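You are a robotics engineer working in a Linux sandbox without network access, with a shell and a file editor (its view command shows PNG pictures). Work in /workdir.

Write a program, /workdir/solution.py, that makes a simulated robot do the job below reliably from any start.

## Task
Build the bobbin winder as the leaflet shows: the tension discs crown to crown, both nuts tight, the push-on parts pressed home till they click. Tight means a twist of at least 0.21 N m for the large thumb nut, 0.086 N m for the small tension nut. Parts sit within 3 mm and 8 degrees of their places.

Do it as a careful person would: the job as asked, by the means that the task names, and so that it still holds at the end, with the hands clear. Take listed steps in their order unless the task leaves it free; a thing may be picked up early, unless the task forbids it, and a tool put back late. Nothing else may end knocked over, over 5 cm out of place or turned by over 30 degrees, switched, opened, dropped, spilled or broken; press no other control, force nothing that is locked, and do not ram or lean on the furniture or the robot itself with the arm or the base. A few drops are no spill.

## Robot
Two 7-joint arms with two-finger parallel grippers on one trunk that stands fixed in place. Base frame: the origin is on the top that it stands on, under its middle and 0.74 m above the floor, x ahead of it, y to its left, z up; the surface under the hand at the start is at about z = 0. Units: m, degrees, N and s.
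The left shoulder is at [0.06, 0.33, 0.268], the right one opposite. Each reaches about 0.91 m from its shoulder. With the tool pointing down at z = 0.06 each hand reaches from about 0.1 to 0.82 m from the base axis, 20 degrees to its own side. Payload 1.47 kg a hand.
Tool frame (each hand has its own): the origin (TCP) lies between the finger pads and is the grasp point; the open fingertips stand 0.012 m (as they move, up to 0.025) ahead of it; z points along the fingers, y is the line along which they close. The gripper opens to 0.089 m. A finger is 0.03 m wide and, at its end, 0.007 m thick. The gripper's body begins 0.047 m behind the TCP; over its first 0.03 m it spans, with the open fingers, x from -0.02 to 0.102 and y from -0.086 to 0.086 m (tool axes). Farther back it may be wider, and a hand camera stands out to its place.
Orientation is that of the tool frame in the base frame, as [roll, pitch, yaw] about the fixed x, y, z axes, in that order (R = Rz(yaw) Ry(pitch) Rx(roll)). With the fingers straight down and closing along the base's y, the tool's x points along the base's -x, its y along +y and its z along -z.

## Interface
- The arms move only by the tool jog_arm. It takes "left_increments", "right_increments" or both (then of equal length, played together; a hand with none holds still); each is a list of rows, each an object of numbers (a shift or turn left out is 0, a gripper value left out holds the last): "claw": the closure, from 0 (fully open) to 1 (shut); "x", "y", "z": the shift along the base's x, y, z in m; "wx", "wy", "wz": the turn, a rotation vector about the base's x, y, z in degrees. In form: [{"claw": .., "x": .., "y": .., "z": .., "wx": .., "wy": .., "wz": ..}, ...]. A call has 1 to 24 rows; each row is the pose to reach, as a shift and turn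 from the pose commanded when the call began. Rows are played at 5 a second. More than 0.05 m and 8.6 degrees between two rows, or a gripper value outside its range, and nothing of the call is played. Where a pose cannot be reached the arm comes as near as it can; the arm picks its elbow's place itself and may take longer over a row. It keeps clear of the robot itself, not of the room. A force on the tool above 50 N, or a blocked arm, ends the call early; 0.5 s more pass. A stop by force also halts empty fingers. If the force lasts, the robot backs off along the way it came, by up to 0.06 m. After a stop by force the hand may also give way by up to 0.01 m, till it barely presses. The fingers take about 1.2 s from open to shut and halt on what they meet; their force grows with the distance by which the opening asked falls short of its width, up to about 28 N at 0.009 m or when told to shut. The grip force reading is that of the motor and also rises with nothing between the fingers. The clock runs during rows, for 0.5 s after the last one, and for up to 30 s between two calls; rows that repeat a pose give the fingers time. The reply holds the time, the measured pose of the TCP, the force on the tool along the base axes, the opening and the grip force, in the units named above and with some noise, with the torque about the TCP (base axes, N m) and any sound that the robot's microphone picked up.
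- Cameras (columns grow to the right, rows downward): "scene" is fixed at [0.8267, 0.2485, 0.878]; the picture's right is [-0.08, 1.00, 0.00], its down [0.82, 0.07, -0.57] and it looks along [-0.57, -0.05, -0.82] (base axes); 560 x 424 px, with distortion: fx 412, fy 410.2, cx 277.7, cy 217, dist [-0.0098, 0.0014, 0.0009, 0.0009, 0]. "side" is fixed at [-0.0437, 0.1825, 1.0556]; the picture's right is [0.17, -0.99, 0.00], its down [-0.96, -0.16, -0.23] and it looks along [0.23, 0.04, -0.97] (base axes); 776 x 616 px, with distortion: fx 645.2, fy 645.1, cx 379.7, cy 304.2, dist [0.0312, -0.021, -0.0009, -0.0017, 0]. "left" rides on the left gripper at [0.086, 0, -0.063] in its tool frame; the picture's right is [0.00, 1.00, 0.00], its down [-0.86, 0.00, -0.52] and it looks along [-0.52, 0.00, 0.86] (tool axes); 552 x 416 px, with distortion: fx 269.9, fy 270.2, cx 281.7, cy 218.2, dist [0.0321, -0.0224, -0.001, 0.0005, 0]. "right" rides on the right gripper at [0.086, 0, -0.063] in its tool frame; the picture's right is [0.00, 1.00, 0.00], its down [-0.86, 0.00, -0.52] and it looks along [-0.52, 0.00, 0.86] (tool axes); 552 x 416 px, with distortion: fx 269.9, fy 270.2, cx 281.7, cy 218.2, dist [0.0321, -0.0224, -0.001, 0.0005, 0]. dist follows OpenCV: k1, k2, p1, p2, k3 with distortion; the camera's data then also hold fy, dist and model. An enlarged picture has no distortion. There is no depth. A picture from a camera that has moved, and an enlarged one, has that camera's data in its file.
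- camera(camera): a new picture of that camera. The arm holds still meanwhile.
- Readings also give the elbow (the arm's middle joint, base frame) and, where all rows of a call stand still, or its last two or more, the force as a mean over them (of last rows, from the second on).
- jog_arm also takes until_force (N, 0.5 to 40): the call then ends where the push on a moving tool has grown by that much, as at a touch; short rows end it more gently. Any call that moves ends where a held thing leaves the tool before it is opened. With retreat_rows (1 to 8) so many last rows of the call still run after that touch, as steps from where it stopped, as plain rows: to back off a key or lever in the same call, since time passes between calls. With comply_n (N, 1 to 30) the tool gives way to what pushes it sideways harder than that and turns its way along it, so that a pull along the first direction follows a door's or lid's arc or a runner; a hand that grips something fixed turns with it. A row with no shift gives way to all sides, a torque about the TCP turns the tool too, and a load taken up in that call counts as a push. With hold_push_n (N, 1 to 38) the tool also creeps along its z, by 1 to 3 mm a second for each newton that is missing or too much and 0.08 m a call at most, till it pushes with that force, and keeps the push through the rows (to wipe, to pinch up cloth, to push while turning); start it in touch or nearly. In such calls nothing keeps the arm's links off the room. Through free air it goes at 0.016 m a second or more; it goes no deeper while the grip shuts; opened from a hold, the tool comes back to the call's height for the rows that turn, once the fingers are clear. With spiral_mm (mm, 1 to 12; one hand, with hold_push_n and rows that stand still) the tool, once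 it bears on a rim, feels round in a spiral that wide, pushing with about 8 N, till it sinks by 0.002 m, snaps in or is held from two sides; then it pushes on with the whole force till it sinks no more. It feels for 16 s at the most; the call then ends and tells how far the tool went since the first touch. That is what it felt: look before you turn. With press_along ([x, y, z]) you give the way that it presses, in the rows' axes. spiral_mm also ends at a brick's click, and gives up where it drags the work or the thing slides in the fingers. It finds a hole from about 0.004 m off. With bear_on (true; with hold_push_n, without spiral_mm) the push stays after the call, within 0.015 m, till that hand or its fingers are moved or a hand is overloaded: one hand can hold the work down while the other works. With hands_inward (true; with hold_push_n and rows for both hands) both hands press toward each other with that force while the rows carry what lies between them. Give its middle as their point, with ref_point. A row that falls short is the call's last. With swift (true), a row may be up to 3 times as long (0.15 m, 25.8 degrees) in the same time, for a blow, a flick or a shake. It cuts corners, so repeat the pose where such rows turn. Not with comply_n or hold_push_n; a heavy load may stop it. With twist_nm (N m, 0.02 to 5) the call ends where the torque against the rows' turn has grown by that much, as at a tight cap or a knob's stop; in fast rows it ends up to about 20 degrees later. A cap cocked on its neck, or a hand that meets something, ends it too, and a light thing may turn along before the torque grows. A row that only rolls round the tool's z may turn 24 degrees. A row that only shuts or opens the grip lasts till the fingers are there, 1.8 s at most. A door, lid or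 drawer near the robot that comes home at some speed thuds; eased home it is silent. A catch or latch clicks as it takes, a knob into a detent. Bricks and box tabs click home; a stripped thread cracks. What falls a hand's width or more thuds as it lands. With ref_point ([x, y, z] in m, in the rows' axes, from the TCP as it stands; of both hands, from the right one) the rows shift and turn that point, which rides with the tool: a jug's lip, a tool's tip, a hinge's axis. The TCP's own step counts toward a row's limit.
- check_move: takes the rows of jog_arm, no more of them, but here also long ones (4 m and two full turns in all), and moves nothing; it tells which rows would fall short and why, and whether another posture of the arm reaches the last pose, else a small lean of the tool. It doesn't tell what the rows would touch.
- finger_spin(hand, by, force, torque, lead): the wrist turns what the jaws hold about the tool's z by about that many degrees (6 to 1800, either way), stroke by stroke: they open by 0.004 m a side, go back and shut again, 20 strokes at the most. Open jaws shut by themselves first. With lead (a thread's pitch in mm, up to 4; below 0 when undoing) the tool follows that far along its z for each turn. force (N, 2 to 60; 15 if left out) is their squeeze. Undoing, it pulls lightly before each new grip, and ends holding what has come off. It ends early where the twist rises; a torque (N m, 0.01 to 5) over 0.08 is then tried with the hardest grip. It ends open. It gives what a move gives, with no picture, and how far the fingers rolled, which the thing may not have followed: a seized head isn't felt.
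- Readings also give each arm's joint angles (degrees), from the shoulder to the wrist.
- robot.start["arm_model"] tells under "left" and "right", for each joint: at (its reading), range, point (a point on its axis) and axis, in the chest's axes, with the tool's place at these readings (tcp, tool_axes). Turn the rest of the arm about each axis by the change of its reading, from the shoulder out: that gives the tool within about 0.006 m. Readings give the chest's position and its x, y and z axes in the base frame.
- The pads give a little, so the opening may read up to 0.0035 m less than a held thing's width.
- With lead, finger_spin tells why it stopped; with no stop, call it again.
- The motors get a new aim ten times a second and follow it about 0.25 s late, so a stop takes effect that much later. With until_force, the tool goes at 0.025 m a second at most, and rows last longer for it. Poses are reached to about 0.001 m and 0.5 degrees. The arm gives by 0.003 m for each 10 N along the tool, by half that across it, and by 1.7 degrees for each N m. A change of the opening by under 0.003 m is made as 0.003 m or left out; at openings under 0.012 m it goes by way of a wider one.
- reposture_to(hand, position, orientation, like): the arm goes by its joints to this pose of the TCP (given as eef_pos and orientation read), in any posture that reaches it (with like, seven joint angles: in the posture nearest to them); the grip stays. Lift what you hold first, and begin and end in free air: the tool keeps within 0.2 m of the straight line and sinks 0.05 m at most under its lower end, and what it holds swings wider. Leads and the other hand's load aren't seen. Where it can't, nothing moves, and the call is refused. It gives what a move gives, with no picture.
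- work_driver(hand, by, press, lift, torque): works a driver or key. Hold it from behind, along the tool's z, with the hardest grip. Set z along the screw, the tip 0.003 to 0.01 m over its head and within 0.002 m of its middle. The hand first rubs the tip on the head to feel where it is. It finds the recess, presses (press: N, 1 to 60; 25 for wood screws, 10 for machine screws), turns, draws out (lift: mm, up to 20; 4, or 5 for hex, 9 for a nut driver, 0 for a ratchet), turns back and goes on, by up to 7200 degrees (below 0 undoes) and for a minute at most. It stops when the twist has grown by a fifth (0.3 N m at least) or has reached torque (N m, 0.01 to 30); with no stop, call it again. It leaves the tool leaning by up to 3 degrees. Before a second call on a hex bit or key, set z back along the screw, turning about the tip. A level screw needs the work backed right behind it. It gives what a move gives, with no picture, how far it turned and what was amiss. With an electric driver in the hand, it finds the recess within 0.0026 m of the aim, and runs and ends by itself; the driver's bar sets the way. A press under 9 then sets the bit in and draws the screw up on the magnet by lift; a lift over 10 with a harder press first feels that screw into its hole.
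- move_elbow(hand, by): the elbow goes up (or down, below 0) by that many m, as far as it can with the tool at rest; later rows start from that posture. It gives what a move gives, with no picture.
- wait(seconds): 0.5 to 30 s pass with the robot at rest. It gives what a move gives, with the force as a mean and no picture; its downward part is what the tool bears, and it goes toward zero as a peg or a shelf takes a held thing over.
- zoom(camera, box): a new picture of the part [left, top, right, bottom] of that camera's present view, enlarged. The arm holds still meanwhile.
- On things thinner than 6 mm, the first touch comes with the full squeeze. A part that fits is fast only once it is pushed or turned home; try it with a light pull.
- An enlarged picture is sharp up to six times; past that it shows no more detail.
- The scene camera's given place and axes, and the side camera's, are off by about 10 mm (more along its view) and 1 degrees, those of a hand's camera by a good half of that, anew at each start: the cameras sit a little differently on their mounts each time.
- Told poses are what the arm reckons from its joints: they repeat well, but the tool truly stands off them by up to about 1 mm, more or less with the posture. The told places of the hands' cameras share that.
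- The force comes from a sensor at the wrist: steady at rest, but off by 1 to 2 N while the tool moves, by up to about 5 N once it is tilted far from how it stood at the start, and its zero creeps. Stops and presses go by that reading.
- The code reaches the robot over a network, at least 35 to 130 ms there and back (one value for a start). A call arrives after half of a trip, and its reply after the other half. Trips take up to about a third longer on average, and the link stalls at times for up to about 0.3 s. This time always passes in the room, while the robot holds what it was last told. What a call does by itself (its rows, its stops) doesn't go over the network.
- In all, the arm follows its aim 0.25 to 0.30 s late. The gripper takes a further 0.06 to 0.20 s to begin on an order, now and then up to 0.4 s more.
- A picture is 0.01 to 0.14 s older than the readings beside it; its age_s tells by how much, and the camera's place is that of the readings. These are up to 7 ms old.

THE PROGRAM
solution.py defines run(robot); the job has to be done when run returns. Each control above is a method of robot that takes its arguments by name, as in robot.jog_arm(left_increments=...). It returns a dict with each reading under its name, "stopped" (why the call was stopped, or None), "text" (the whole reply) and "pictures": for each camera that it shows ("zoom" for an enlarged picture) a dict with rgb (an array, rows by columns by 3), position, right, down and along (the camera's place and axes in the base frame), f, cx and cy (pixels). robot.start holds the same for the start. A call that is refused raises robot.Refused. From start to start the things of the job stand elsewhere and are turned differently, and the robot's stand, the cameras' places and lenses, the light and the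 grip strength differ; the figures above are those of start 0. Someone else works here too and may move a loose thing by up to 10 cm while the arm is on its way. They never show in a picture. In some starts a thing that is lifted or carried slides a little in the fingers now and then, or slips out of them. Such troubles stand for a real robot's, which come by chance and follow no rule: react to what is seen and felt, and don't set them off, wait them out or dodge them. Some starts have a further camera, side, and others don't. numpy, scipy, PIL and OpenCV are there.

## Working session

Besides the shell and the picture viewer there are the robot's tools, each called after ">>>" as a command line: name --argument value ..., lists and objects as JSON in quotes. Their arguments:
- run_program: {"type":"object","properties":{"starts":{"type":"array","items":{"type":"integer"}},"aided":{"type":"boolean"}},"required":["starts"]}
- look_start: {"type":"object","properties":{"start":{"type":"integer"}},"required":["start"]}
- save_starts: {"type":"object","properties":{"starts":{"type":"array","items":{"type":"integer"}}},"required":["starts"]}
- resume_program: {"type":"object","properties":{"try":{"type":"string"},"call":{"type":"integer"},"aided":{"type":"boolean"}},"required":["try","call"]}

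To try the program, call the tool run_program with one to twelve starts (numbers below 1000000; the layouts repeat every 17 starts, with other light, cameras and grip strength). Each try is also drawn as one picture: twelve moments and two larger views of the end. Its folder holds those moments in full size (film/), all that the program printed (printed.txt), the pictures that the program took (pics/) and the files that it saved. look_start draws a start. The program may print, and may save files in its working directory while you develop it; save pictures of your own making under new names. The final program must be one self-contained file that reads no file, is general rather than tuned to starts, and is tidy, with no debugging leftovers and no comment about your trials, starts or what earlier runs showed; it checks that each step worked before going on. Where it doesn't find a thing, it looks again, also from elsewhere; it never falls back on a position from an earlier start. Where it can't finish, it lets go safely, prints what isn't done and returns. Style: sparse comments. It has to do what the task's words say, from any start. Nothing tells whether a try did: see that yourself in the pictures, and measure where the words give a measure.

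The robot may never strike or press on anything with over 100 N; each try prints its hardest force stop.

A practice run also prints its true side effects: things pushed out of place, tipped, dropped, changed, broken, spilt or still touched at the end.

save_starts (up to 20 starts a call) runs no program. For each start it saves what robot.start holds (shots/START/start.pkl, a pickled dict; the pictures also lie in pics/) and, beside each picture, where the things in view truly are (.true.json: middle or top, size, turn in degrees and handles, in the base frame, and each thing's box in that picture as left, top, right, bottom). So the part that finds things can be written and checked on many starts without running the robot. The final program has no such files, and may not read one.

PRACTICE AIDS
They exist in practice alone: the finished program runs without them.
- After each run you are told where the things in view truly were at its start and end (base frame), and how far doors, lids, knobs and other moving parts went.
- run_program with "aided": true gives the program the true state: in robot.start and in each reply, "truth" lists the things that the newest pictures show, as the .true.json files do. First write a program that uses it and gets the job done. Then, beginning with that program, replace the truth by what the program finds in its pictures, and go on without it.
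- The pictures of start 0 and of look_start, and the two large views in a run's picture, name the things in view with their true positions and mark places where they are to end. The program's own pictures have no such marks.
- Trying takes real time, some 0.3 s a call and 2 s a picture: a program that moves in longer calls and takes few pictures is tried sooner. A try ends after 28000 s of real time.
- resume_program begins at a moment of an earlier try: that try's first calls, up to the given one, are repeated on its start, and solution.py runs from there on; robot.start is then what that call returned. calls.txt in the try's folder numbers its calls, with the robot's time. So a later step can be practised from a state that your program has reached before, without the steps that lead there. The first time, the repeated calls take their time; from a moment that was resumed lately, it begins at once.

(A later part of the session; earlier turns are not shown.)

View /workdir/v/scene0.png

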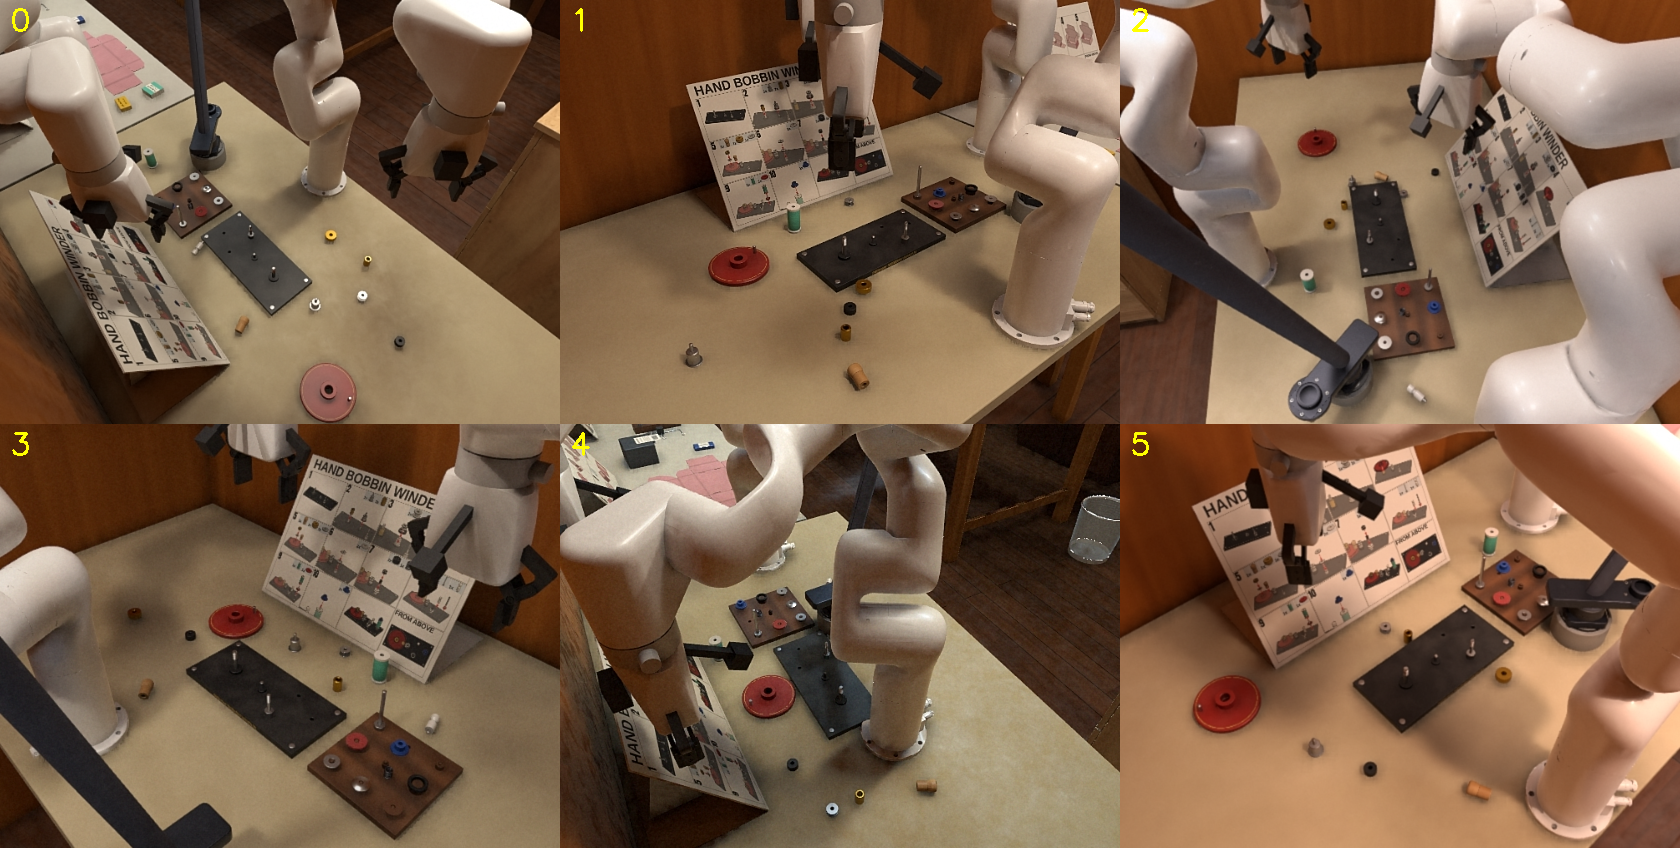

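View /workdir/v/scene1.png

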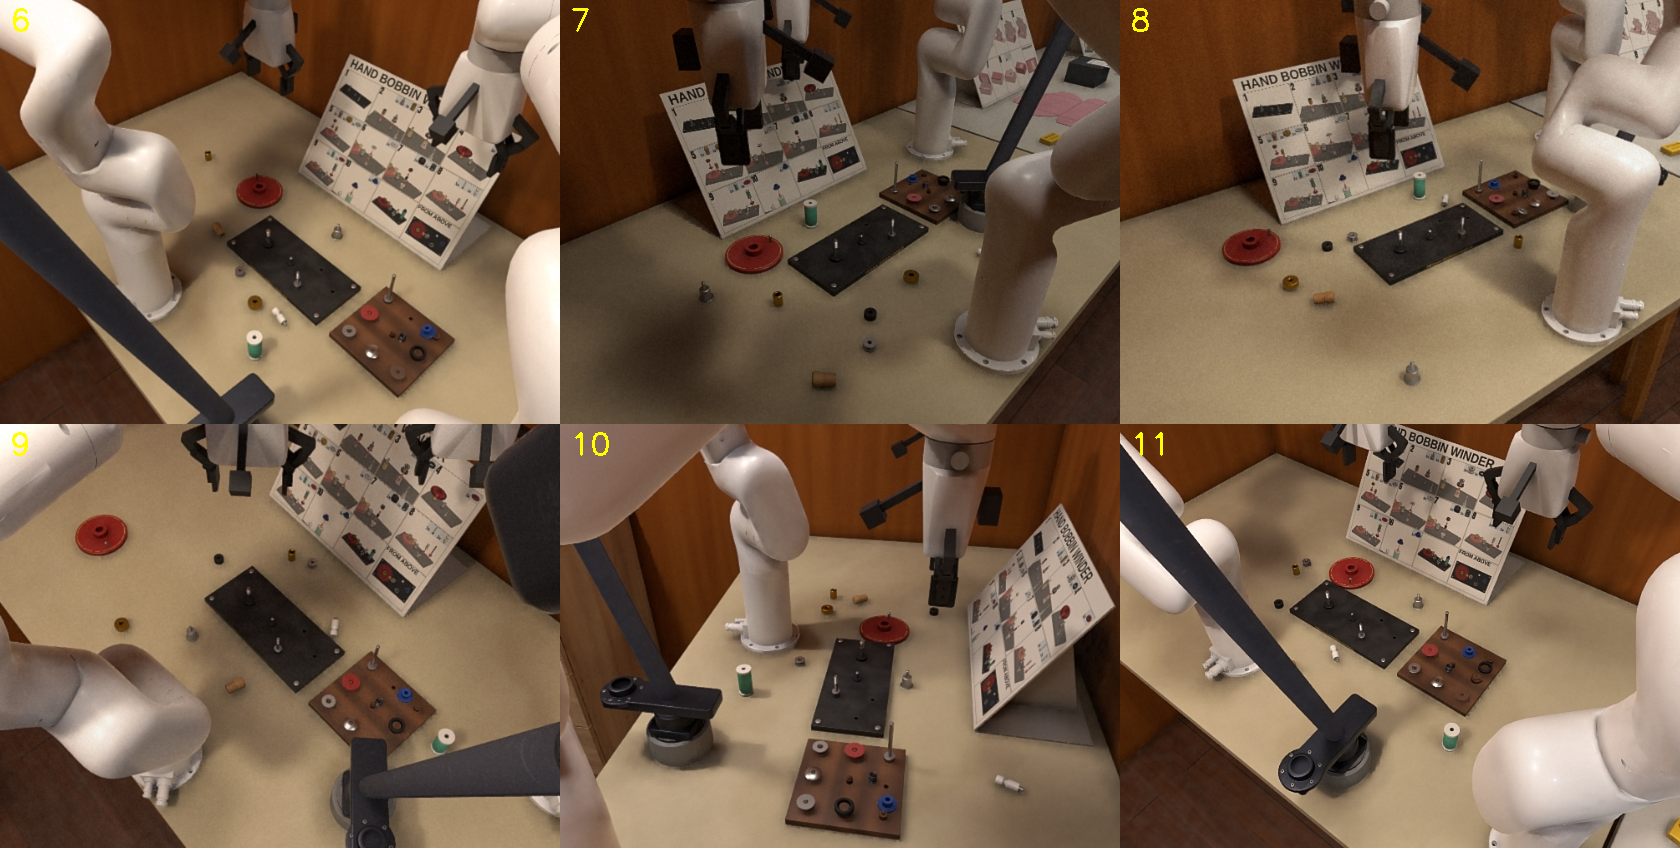

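View /workdir/v/scene2.png

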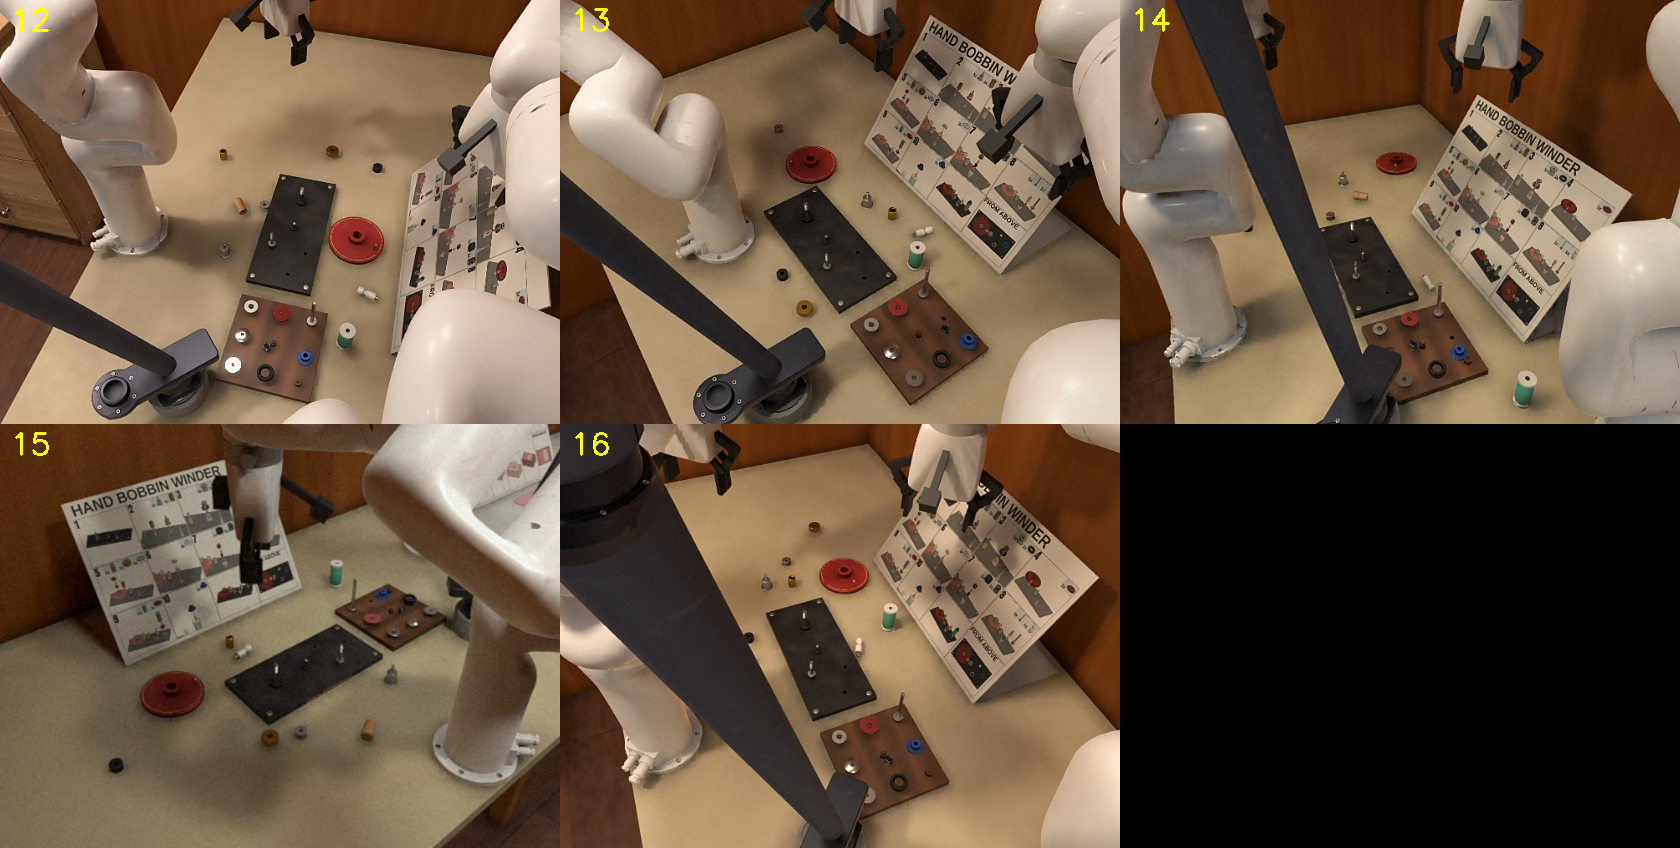

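```bash
cd /workdir; cat > lib0.py <<'E'
import numpy as np, cv2, time, pickle
from scipy.spatial.transform import Rotation as Rot
def Rof(o): return Rot.from_euler('xyz',o,degrees=True).as_matrix()
class B:
    def __init__(s,robot):
        s.r=robot; s.last=robot.start
    def pose(s,h): return np.array(s.last[h+'_eef_pos']),Rof(s.last[h+'_orientation'])
    def move(s,h,p,R=None,claw=None,step=0.045,astep=8,**kw):
        p0,R0=s.pose(h)
        if R is None: R=R0
        d=np.array(p)-p0; w=Rot.from_matrix(R@R0.T).as_rotvec(degrees=True)
        n=int(max(1,np.ceil(np.linalg.norm(d)/step),np.ceil(np.linalg.norm(w)/astep)))
        k=int(np.ceil(n/23)); m=int(np.ceil(n/k))
        for c in range(k):
            rows=[]
            for i in range(1,m+1):
                a=i/m/k
                r=dict(zip(('x','y','z','wx','wy','wz'),map(float,[*(d*a),*(w*a)])))
                if claw is not None: r['claw']=claw
                rows.append(r)
            rows.append(rows[-1])
            s.last=s.r.jog_arm(**{h+'_increments':rows},**kw)
            if s.last['stopped']: print('STOP',s.last['stopped']); break
        return s.last
def down(yaw): return Rof([180,0,180+yaw])
E
cat lib0.py > solution.py; cat >> solution.py <<'E'
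def run(robot):
    b=B(robot)
    r=b.move('right',[0.35,-0.35,0.45])
    print(r['text']); print(list(r['pictures']))
    r=b.move('left',[0.3,0.55,0.4])
    r=robot.camera(camera='scene'); print(r['text'])
    for box in ([100,50,340,230],[110,55,230,145],[210,50,330,140],[125,130,245,225],[220,110,340,200]):
        r=robot.zoom(camera='scene',box=box); print(r['text']); print({k:(v if k!='rgb' else v.shape) for k,v in r['pictures']['zoom'].items()})
E
```

```text
(no output)
```

>>> run_program --starts '[8]' --aided true

```text
start 8: the program ran to its end; ended at 5 s after 8 calls; force stops 0; side effects: none; picture: runs/002_start8/film.png
truly, at the start (base frame, m): axle bush middle [0.162, 0.15, 0.012], turned -30.0 degrees; drive wheel middle [0.662, 0.242, 0.013], turned -125.0 degrees; flat washer middle [0.156, 0.049, 0.018], turned -134.0 degrees; bobbin spindle middle [0.31, 0.501, 0.018], turned -151.0 degrees; steel bobbin middle [0.479, 0.18, 0.006], turned 170.0 degrees; tension disc middle [0.131, 0.018, 0.022], turned -135.0 degrees; tension disc middle [0.092, -0.021, 0.022], turned -135.0 degrees; tension spring middle [0.15, -0.02, 0.019], turned -130.0 degrees; felt pad middle [0.209, 0.018, 0.022], turned -135.0 degrees; mint thread spool middle [0.374, 0.003, 0.028], turned -133.0 degrees; large thumb nut middle [0.55, 0.335, 0.008], turned 55.0 degrees; crank knob middle [0.481, 0.364, 0.01], turned 17.0 degrees; rubber tyre middle [0.131, -0.06, 0.024], turned -135.0 degrees; small tension nut middle [0.519, 0.218, 0.006], turned -43.0 degrees; guide post middle [0.316, 0.021, 0.007], turned -90.0 degrees; spool pin middle [0.247, -0.021, 0.047], turned -135.0 degrees
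truly, at the end (base frame, m): axle bush middle [0.162, 0.15, 0.012], turned -30.0 degrees; drive wheel middle [0.662, 0.242, 0.013], turned -125.0 degrees; flat washer middle [0.156, 0.049, 0.018], turned -134.0 degrees; bobbin spindle middle [0.31, 0.501, 0.018], turned -151.0 degrees; steel bobbin middle [0.479, 0.18, 0.006], turned 170.0 degrees; tension disc middle [0.131, 0.018, 0.022], turned -135.0 degrees; tension disc middle [0.092, -0.021, 0.022], turned -135.0 degrees; tension spring middle [0.15, -0.02, 0.019], turned -130.0 degrees; felt pad middle [0.209, 0.018, 0.022], turned -135.0 degrees; mint thread spool middle [0.374, 0.003, 0.028], turned -133.0 degrees; large thumb nut middle [0.55, 0.335, 0.008], turned 55.0 degrees; crank knob middle [0.481, 0.364, 0.01], turned 17.0 degrees; rubber tyre middle [0.131, -0.06, 0.024], turned -135.0 degrees; small tension nut middle [0.519, 0.218, 0.006], turned -43.0 degrees; guide post middle [0.316, 0.021, 0.007], turned -90.0 degrees; spool pin middle [0.247, -0.021, 0.047], turned -135.0 degrees
t: 2.6
left_eef_pos: [0.356, 0.3984, 0.3394]
left_orientation: [179.9, 0.0, 180.0]
left_contact_force: [0.0, -0.1, 0.0]
left_ft_torque: [0.01, -0.01, 0.0]
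left_width: 0.0887
left_finger_force: 0.1
left_joint angles: [-50.9, -39.3, 25.9, 128.6, 15.9, 87.8, 149.1]
left_elbow: [-0.0158, 0.1998, 0.525]
right_eef_pos: [0.347, -0.3422, 0.4489]
right_orientation: [-178.2, 0.5, -179.8]
right_contact_force: [-5.1, 20.1, -2.2]
right_ft_torque: [-1.18, -0.33, -0.33]
right_width: 0.0864
right_finger_force: 0.1
right_joint angles: [24.1, -33.2, -14.6, 108.8, -10.1, 103.3, -170.7]
right_elbow: [-0.043, -0.3899, 0.5409]
right joints allow a turn about the tool's z of: [360.0, -80.0]
chest position: [0.0001, 0.0001, 0.2681]
chest axes: [[1.0, -0.0001, 0.0001], [0.0001, 1.0, -0.0003], [-0.0001, 0.0003, 1.0]]
[]
taken
2.32 times; it has an f, cx and cy of its own
{'position': array([0.2269, 1.0369, 0.6489]), 'right': array([-0.9842, -0.1772,  0.    ]), 'down': array([-0.098 ,  0.5442, -0.8332]), 'along': array([ 0.1477, -0.82  , -0.5529]), 'f': 1316.6, 'cx': 414.2, 'cy': 389.7, 'age_s': 0.026, 'rgb': (420, 560, 3)}
4.62 times; it has an f, cx and cy of its own
{'position': array([0.2269, 1.0369, 0.6489]), 'right': array([-0.9842, -0.1772,  0.    ]), 'down': array([-0.098 ,  0.5442, -0.8332]), 'along': array([ 0.1477, -0.82  , -0.5529]), 'f': 2628.5, 'cx': 779.0, 'cy': 754.4, 'age_s': 0.042, 'rgb': (420, 560, 3)}
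4.63 times; it has an f, cx and cy of its own
{'position': array([0.2269, 1.0369, 0.6489]), 'right': array([-0.9842, -0.1772,  0.    ]), 'down': array([-0.098 ,  0.5442, -0.8332]), 'along': array([ 0.1477, -0.82  , -0.5529]), 'f': 2633.4, 'cx': 315.9, 'cy': 778.2, 'age_s': 0.038, 'rgb': (420, 560, 3)}
4.39 times; it has an f, cx and cy of its own
{'position': array([0.2269, 1.0369, 0.6489]), 'right': array([-0.9842, -0.1772,  0.    ]), 'down': array([-0.098 ,  0.5442, -0.8332]), 'along': array([ 0.1477, -0.82  , -0.5529]), 'f': 2497.2, 'cx': 687.7, 'cy': 384.6, 'age_s': 0.044, 'rgb': (420, 560, 3)}
4.64 times; it has an f, cx and cy of its own
{'position': array([0.2269, 1.0369, 0.6489]), 'right': array([-0.9842, -0.1772,  0.    ]), 'down': array([-0.098 ,  0.5442, -0.8332]), 'along': array([ 0.1477, -0.82  , -0.5529]), 'f': 2638.2, 'cx': 269.4, 'cy': 499.1, 'age_s': 0.041, 'rgb': (420, 560, 3)}
```

```bash
cd /workdir; ls runs/* runs/002_start8/*; cat runs/002_start8/calls.txt
```

```text
runs/002_start8/calls.txt
runs/002_start8/film.png
runs/002_start8/printed.txt
runs/002_start8/solution.py

runs/002_start8:
calls.txt
film
film.png
pics
printed.txt
solution.py

runs/002_start8/film:
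00_0s.png
01_0s.png
02_0s.png
03_4s.png
04_4s.png
05_4s.png
06_4s.png
07_4s.png
08_4s.png
09_5s.png
10_5s.png
11_5s.png

runs/002_start8/pics:
000_left.json
000_left.png
000_right.json
000_right.png
000_scene.json
000_scene.png
000_side.json
000_side.png
003_scene.json
003_scene.png
004_zoom.json
004_zoom.png
005_zoom.json
005_zoom.png
006_zoom.json
006_zoom.png
007_zoom.json
007_zoom.png
008_zoom.json
008_zoom.png
1 2.6 s jog_arm
2 4.2 s jog_arm
3 4.4 s camera
4 4.5 s zoom
5 4.7 s zoom
6 4.8 s zoom
7 4.9 s zoom
8 5.1 s zoom
```

View /workdir/runs/002_start8/film.png

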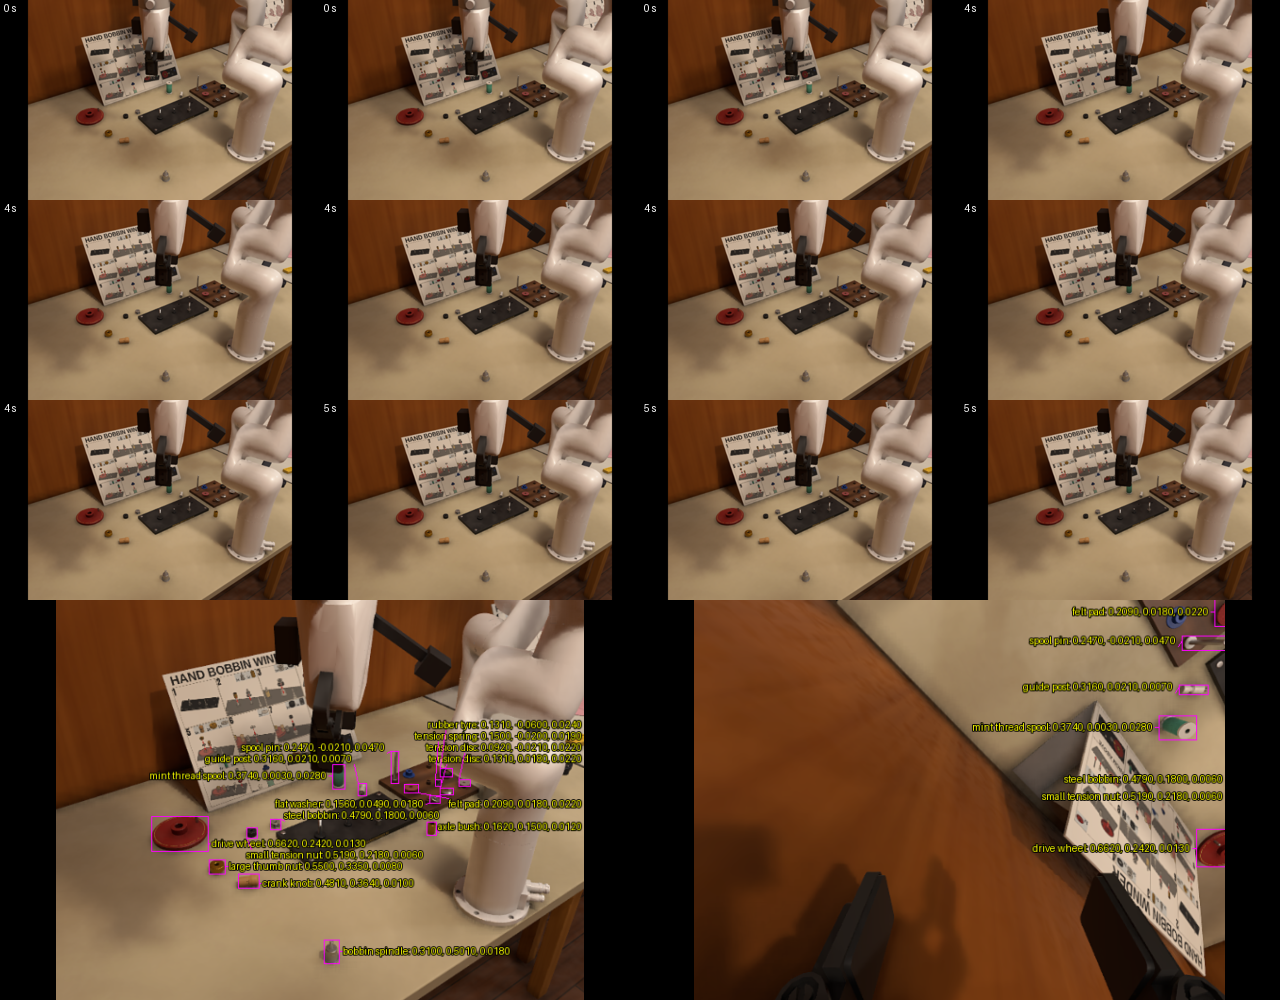

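```bash
cd /workdir; python3 -c "
import cv2,numpy as np
a=[cv2.imread(f'runs/002_start8/pics/00{i}_zoom.png') for i in (5,6,7,8)]
cv2.imwrite('v/a.png',cv2.resize(np.vstack([np.hstack(a[:2]),np.hstack(a[2:])]),None,fx=1.4,fy=1.4,interpolation=cv2.INTER_CUBIC))"
```

```text
(no output)
```

View /workdir/v/a.png

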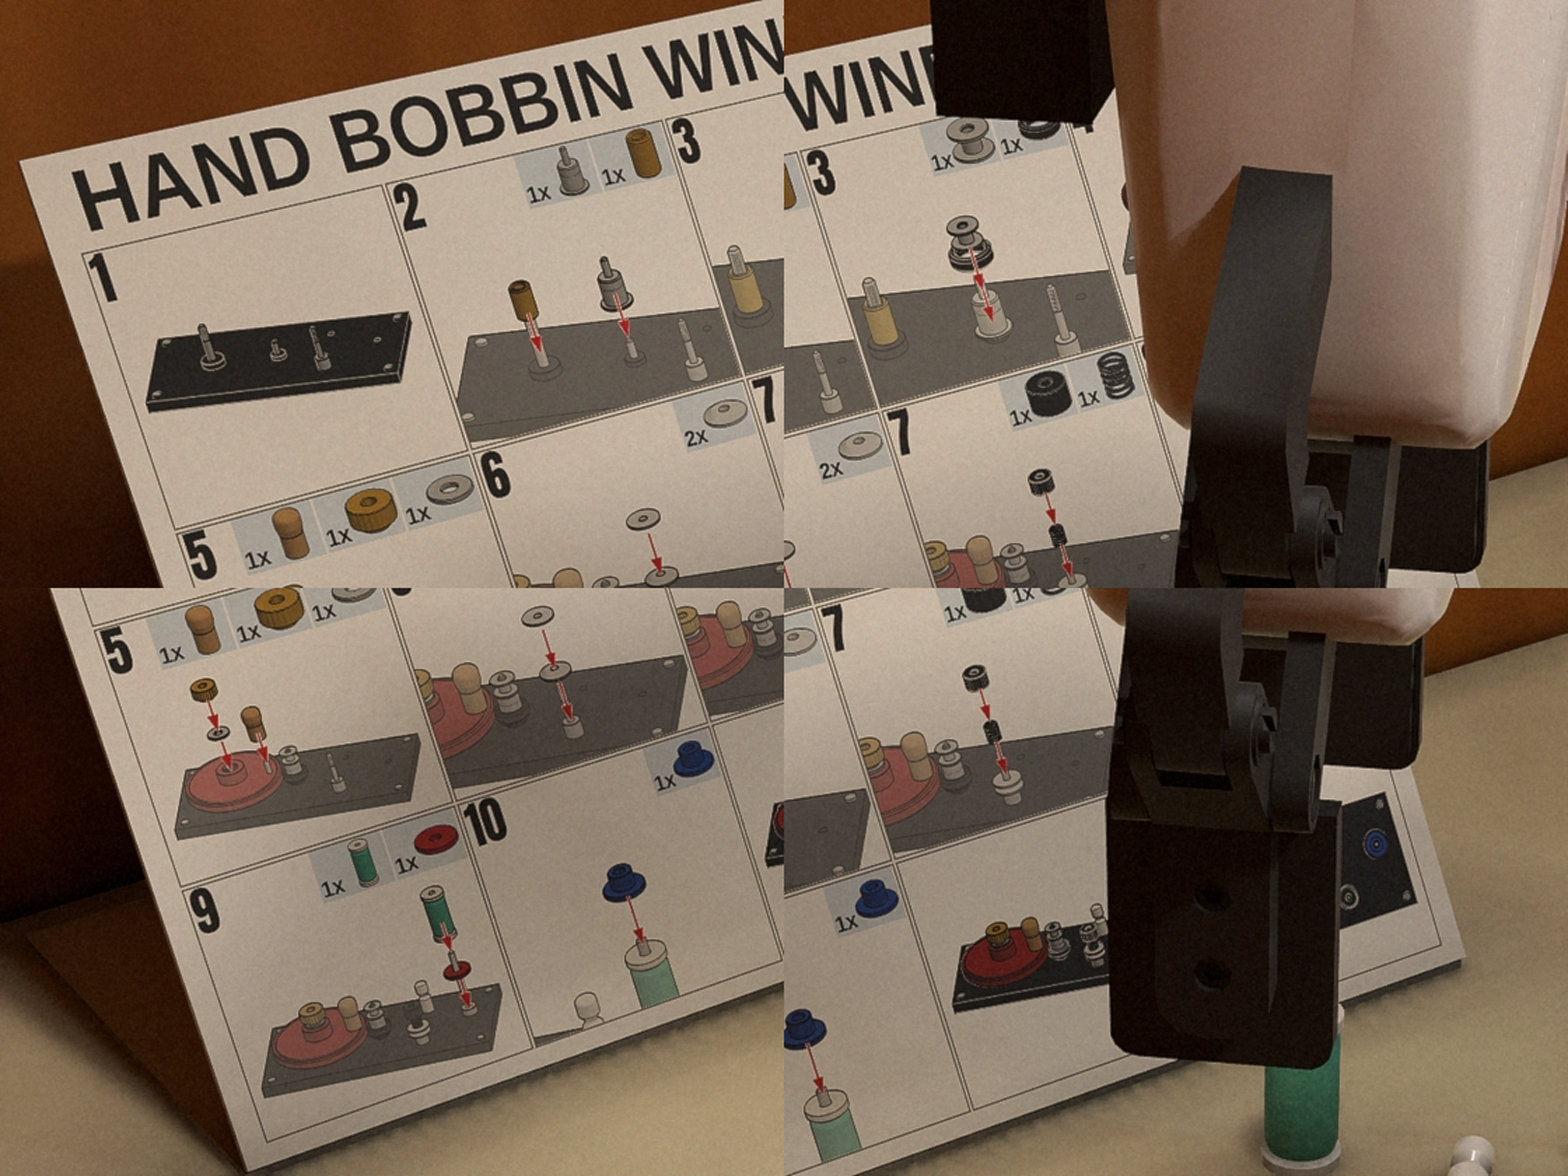

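```bash
cd /workdir; cat >> lib0.py <<'E'
CAM=np.array([0.086,0,-0.063])
def view_pose(P,az,el,d):
    a,e=np.radians(az),np.radians(el)
    al=np.array([np.cos(a)*np.cos(e),np.sin(a)*np.cos(e),-np.sin(e)])
    y=np.array([-np.sin(a),np.cos(a),0])
    R=Rot.from_rotvec(y*np.radians(31.15)).as_matrix()
    z=R@al; x=np.cross(y,z); R=np.c_[x,y,z]
    return np.array(P)-al*d-R@CAM,R
def proj(c,P):
    q=np.array(P)-c['position']; z=q@c['along']
    return np.array([c['cx']+c['f']*(q@c['right'])/z,c['cy']+c['f']*(q@c['down'])/z])
def campose(b,h):
    p,R=b.pose(h)
    return dict(position=p+R@CAM,right=R@[0,1,0],down=R@[-0.8558,0,-0.5173],along=R@[-0.5173,0,0.8558],f=269.9,cx=281.7,cy=218.2)
def zoom_at(b,h,P,k=6):
    u,v=proj(campose(b,h),P); w,hh=552/k/2,416/k/2
    u=np.clip(u,w,552-w); v=np.clip(v,hh,416-hh)
    return b.r.zoom(camera=h,box=[int(u-w),int(v-hh),int(u+w),int(v+hh)])
E
cat lib0.py > solution.py; cat >> solution.py <<'E'
def run(robot):
    b=B(robot); out={}
    T={}
    for t in robot.start['truth']: T.setdefault(t['name'],t)
    print(robot.start['truth'][0])
    def go(h,P,az,el,d):
        p,R=view_pose(P,az,el,d)
        r=b.move(h,p,R)
        print(h,P,az,el,d,'err',np.round(np.array(r[h+'_eef_pos'])-p,4),r[h+'_contact_force'],r[h+'_joint angles'],r['stopped'])
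    def snap(name,r,c='zoom'): out[name]=r['pictures'][c]
    b.move('right',[0.3,-0.25,0.3])
    # leaflet
    go('left',[0.6,0.15,0.14],0,35,0.33)
    r=robot.camera(camera='left'); snap('leaf',r,'left')
    for i in range(3):
        for j in range(3):
            snap(f'leaf{i}{j}',robot.zoom(camera='left',box=[100+j*120,75+i*90,100+j*120+130,75+i*90+98]))
    go('left',[0.33,0.2,0.0],0,60,0.3)
    snap('plate_top',robot.camera(camera='left'),'left')
    snap('plate_topz',zoom_at(b,'left',[0.33,0.2,0.0],2))
    for n in ('drive wheel','bobbin spindle','steel bobbin','axle bush','mint thread spool'):
        P=T[n]['centre']
        go('left',P,-20,25,0.22); snap(n+'_25',zoom_at(b,'left',P,6 if 'wheel' not in n else 3))
    pickle.dump(out,open('out.pkl','wb'))
E
```

```text
(no output)
```

>>> run_program --starts '[3]' --aided true

```text
start 3: the program ran to its end; ended at 14 s after 25 calls; force stops 0; side effects: none; picture: runs/003_start3/film.png
truly, at the start (base frame, m): axle bush middle [0.417, 0.122, 0.012], turned 162.0 degrees; drive wheel middle [0.417, 0.393, 0.013], turned -12.0 degrees; flat washer middle [0.28, 0.01, 0.021], turned -90.0 degrees; bobbin spindle middle [0.445, 0.254, 0.018], turned 60.0 degrees; steel bobbin middle [0.501, 0.179, 0.006], turned -55.0 degrees; tension disc middle [0.28, -0.045, 0.022], turned -90.0 degrees; tension disc middle [0.28, -0.1, 0.022], turned -90.0 degrees; tension spring middle [0.324, -0.058, 0.019], turned -79.0 degrees; felt pad middle [0.335, 0.01, 0.022], turned -90.0 degrees; mint thread spool middle [0.489, 0.089, 0.028], turned 119.0 degrees; large thumb nut middle [0.281, 0.552, 0.008], turned -81.0 degrees; crank knob middle [0.174, 0.341, 0.01], turned -138.0 degrees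; rubber tyre middle [0.335, -0.1, 0.024], turned -90.0 degrees; small tension nut middle [0.322, 0.416, 0.006], turned -7.0 degrees; guide post middle [0.459, -0.041, 0.007], turned 17.0 degrees; spool pin middle [0.39, 0.01, 0.047], turned -90.0 degrees
truly, at the end (base frame, m): axle bush middle [0.417, 0.122, 0.012], turned 162.0 degrees; drive wheel middle [0.417, 0.393, 0.013], turned -12.0 degrees; flat washer middle [0.28, 0.01, 0.021], turned -90.0 degrees; bobbin spindle middle [0.445, 0.254, 0.018], turned 60.0 degrees; steel bobbin middle [0.501, 0.179, 0.006], turned -55.0 degrees; tension disc middle [0.28, -0.045, 0.022], turned -90.0 degrees; tension disc middle [0.28, -0.1, 0.022], turned -90.0 degrees; tension spring middle [0.324, -0.058, 0.019], turned -79.0 degrees; felt pad middle [0.335, 0.01, 0.022], turned -90.0 degrees; mint thread spool middle [0.489, 0.089, 0.028], turned 119.0 degrees; large thumb nut middle [0.281, 0.552, 0.008], turned -81.0 degrees; crank knob middle [0.174, 0.341, 0.01], turned -138.0 degrees; rubber tyre middle [0.335, -0.1, 0.024], turned -90.0 degrees; small tension nut middle [0.322, 0.416, 0.006], turned -7.0 degrees; guide post middle [0.459, -0.041, 0.007], turned 17.0 degrees; spool pin middle [0.39, 0.01, 0.047], turned -90.0 degrees
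{'name': 'axle bush', 'centre': [0.417, 0.122, 0.012], 'size': [0.016, 0.015, 0.024], 'yaw': 162.0, 'tilt': 0, 'foot_top_z': [0.0, 0.024]}
left [0.6, 0.15, 0.14] 0 35 0.33 err [ 0.0002 -0.0006 -0.0005] [-0.2, -0.4, 0.4] [66.2, -32.3, -28.8, 136.2, -35.4, 57.9, -125.8] None
left [0.33, 0.2, 0.0] 0 60 0.3 err [-0.0001  0.0005  0.0005] [0.0, -0.2, -0.1] [64.9, -52.4, -28.4, 158.6, -22.8, 72.4, -126.0] None
left [0.417, 0.393, 0.013] -20 25 0.22 err [-0.011  -0.0417  0.0169] [0.2, 0.1, 0.6] [22.3, -114.2, -83.8, 178.4, -85.3, 86.6, -175.7] None
left [0.445, 0.254, 0.018] -20 25 0.22 err [-0.0008 -0.0001  0.0004] [0.3, -0.3, -0.1] [46.8, -93.5, -87.5, 179.6, -103.8, 64.0, -150.2] None
left [0.501, 0.179, 0.006] -20 25 0.22 err [ 0.0001  0.0004 -0.0007] [-0.3, -0.1, 0.0] [84.9, -91.6, -88.3, 165.9, -116.0, 71.4, -125.0] None
left [0.417, 0.122, 0.012] -20 25 0.22 err [-0.0007  0.0005 -0.0002] [0.0, -0.2, 0.2] [93.7, -91.5, -81.3, 176.3, -113.5, 80.5, -107.8] None
left [0.489, 0.089, 0.028] -20 25 0.22 err [ 0.0013 -0.0002  0.0006] [-0.3, -0.3, 0.3] [110.8, -89.8, -80.1, 160.1, -112.5, 82.3, -107.4] None
```

```bash
cd /workdir; cat > sheet.py <<'E'
import sys,pickle,cv2,numpy as np
def sheet(ims,cols,path,scale=1,names=None,rot=False):
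    h=max(i.shape[0] for i in ims); w=max(i.shape[1] for i in ims)
    rows=(len(ims)+cols-1)//cols
    S=np.zeros((rows*h,cols*w,3),np.uint8)
    for k,i in enumerate(ims):
        i=i[::-1,::-1] if rot else i
        i=np.ascontiguousarray(i[:,:,::-1])
        if names: cv2.putText(i,str(names[k]),(5,18),0,0.6,(0,255,255),1)
        S[k//cols*h:k//cols*h+i.shape[0],k%cols*w:k%cols*w+i.shape[1]]=i
    if scale!=1: S=cv2.resize(S,None,fx=scale,fy=scale,interpolation=cv2.INTER_AREA if scale<1 else cv2.INTER_CUBIC)
    cv2.imwrite(path,S)
E
python3 -c "
from sheet import *
o=pickle.load(open('runs/003_start3/out.pkl','rb'))
n=[f'leaf{i}{j}' for j in (2,1,0) for i in (2,1,0)]
sheet([o[k]['rgb'] for k in n],3,'v/a.png',rot=True,scale=0.9)
n=[k for k in o if not k.startswith('leaf') ]+['leaf']
sheet([o[k]['rgb'] for k in n],3,'v/b.png',rot=True,names=n)
"
```

```text
(no output)
```

View /workdir/v/a.png

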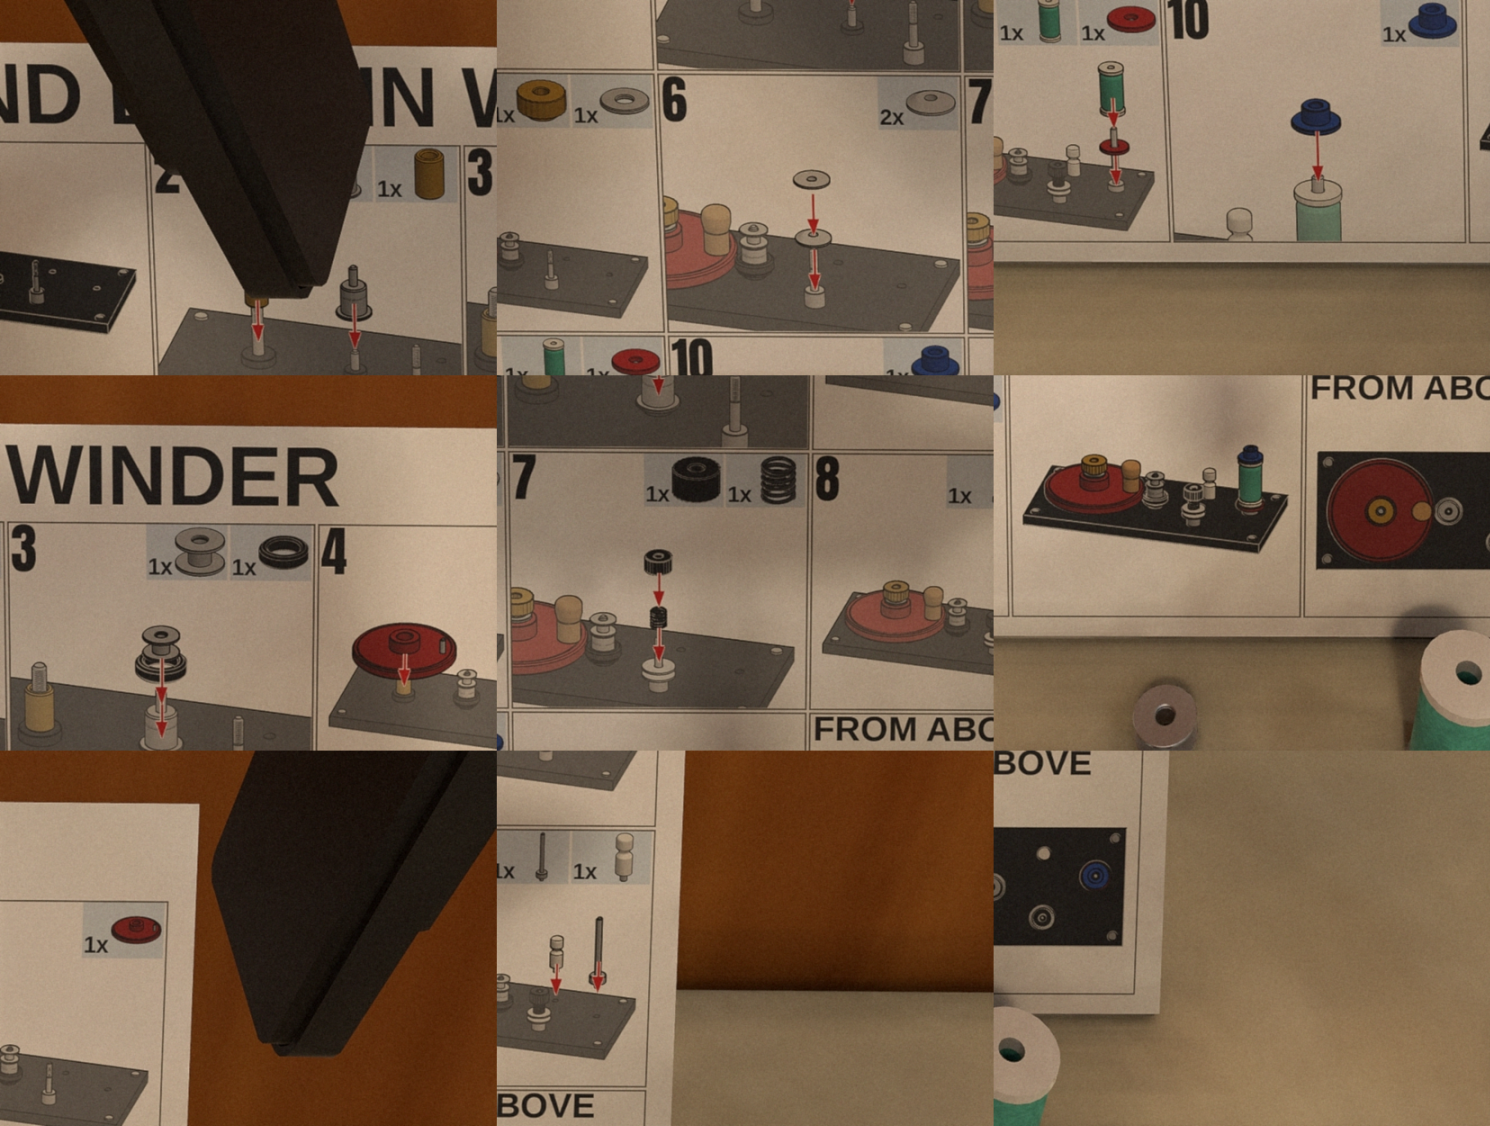

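View /workdir/v/b.png

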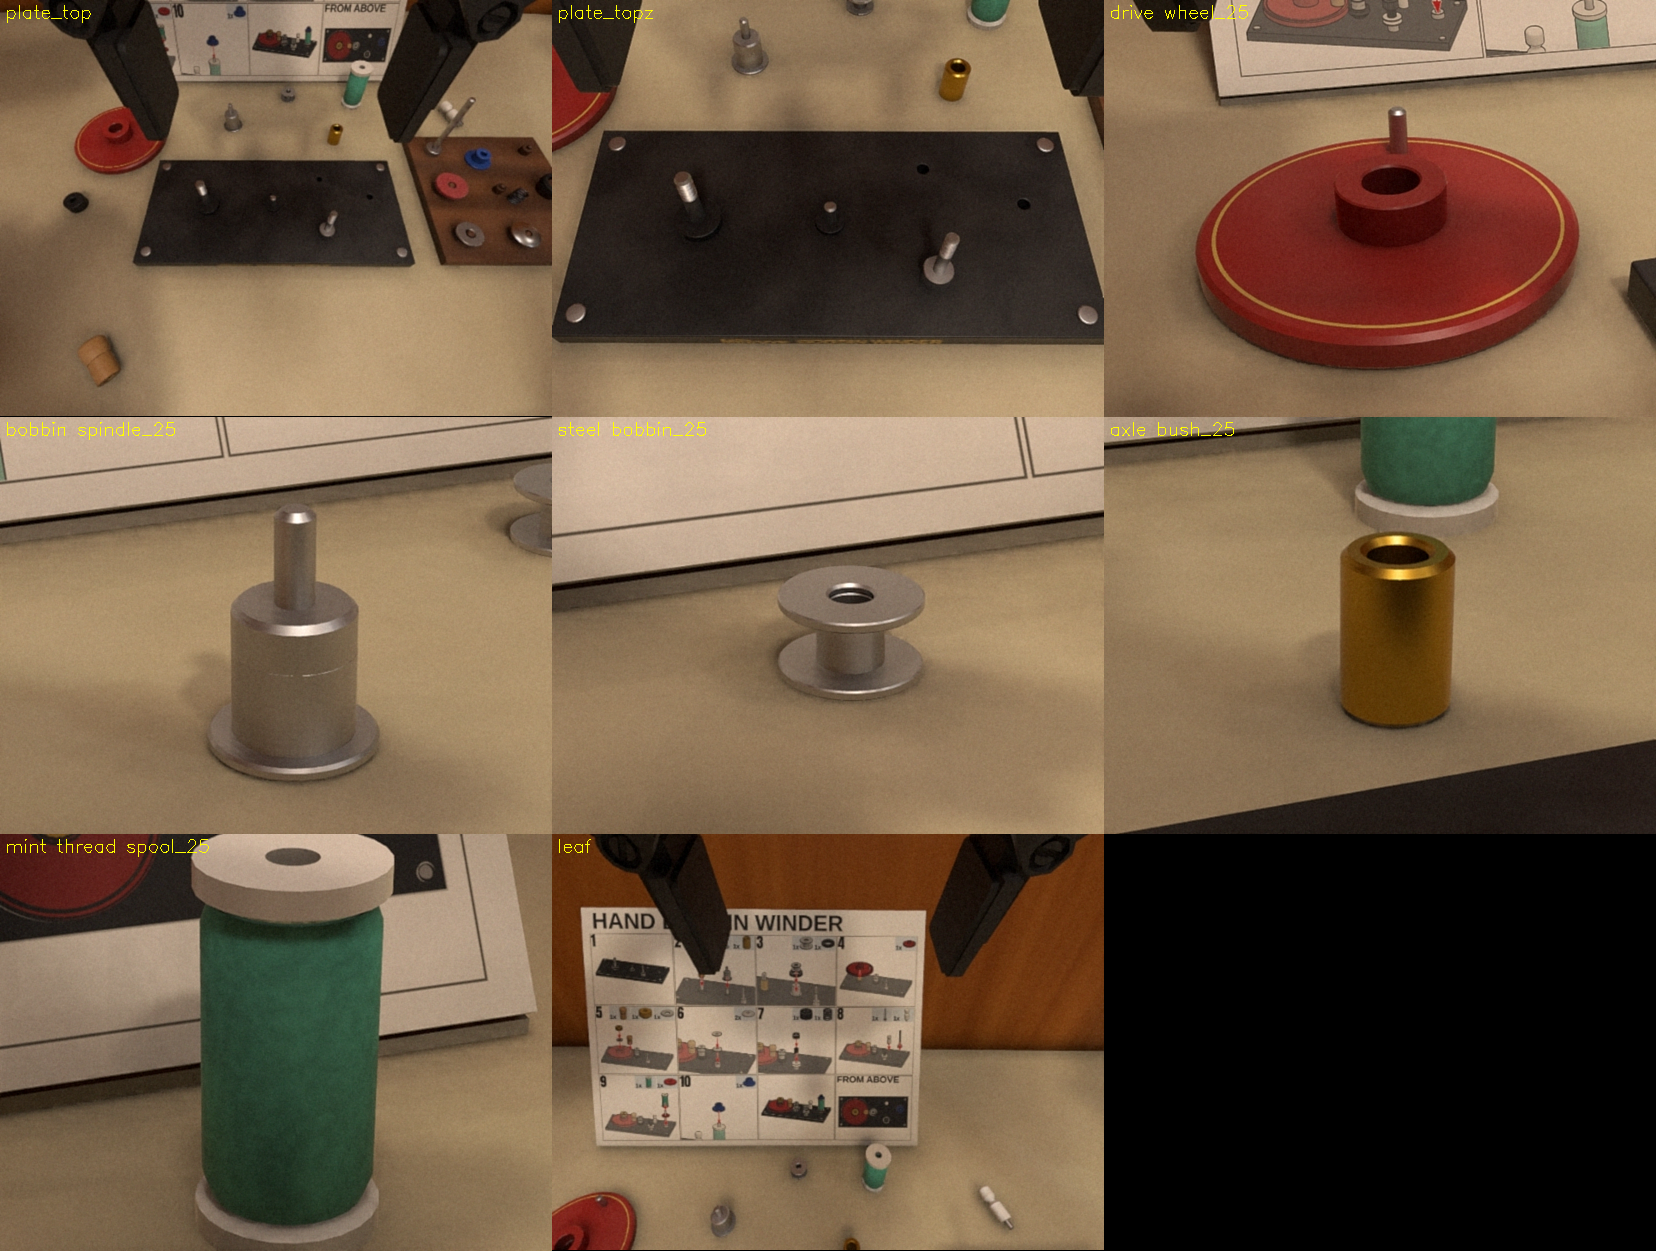

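```bash
cd /workdir; cat lib0.py > solution.py; cat >> solution.py <<'E'
def run(robot):
    b=B(robot); out={}
    T={}
    for t in robot.start['truth']: T.setdefault(t['name'],t)
    def go(h,P,az,el,d):
        p,R=view_pose(P,az,el,d)
        r=b.move(h,p,R)
        print(h,P,az,el,d,'err',np.round(np.array(r[h+'_eef_pos'])-p,4),r[h+'_contact_force'],r[h+'_joint angles'],r['stopped'])
    def snap(name,r,c='zoom'): out[name]=r['pictures'][c]
    b.move('left',[0.35,0.5,0.3])
    h='right'
    for n,P,az,el in (('post',[0.459,-0.041,0.007],107,60),('stopper',[0.385,-0.045,0.02],70,35),('tyre',[0.335,-0.1,0.02],70,25),('disc2',[0.28,-0.1,0.02],70,20),
                   ('disc1',[0.28,-0.045,0.02],60,25),('washer',[0.28,0.01,0.02],60,25),('spring',[0.328,-0.052,0.02],60,25),('felt',[0.335,0.01,0.02],60,30),('pin',[0.39,0.01,0.02],60,25),('pintop',[0.39,0.01,0.08],60,25)):
        go(h,P,az,el,0.22); snap(n,zoom_at(b,h,P,6))
    P=[0.335,-0.045,0.02]
    go(h,P,60,62,0.26); snap('tray',zoom_at(b,h,P,2))
    go(h,[0.33,0.2,0.02],70,25,0.3); snap('plate',zoom_at(b,h,[0.33,0.2,0.02],3))
    for n,P in (('stud_t',[0.29,0.145,0.035]),('stud_s',[0.325,0.205,0.02]),('stud_a',[0.325,0.275,0.035])):
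        go(h,P,70,22,0.26); snap(n,zoom_at(b,h,P,6))
    b.move(h,[0.3,-0.2,0.3],down(0))
    h='left'
    for n,P,az,el in (('bignut',T['large thumb nut']['centre'],45,45),('smallnut',T['small tension nut']['centre'],20,50),('knob',T['crank knob']['centre'],-48,88),('knob',T['crank knob']['centre'],132,80)):
        go(h,P,az,el,0.22); snap(n+str(az),zoom_at(b,h,P,6))
    pickle.dump(out,open('out.pkl','wb'))
E
```

```text
(no output)
```

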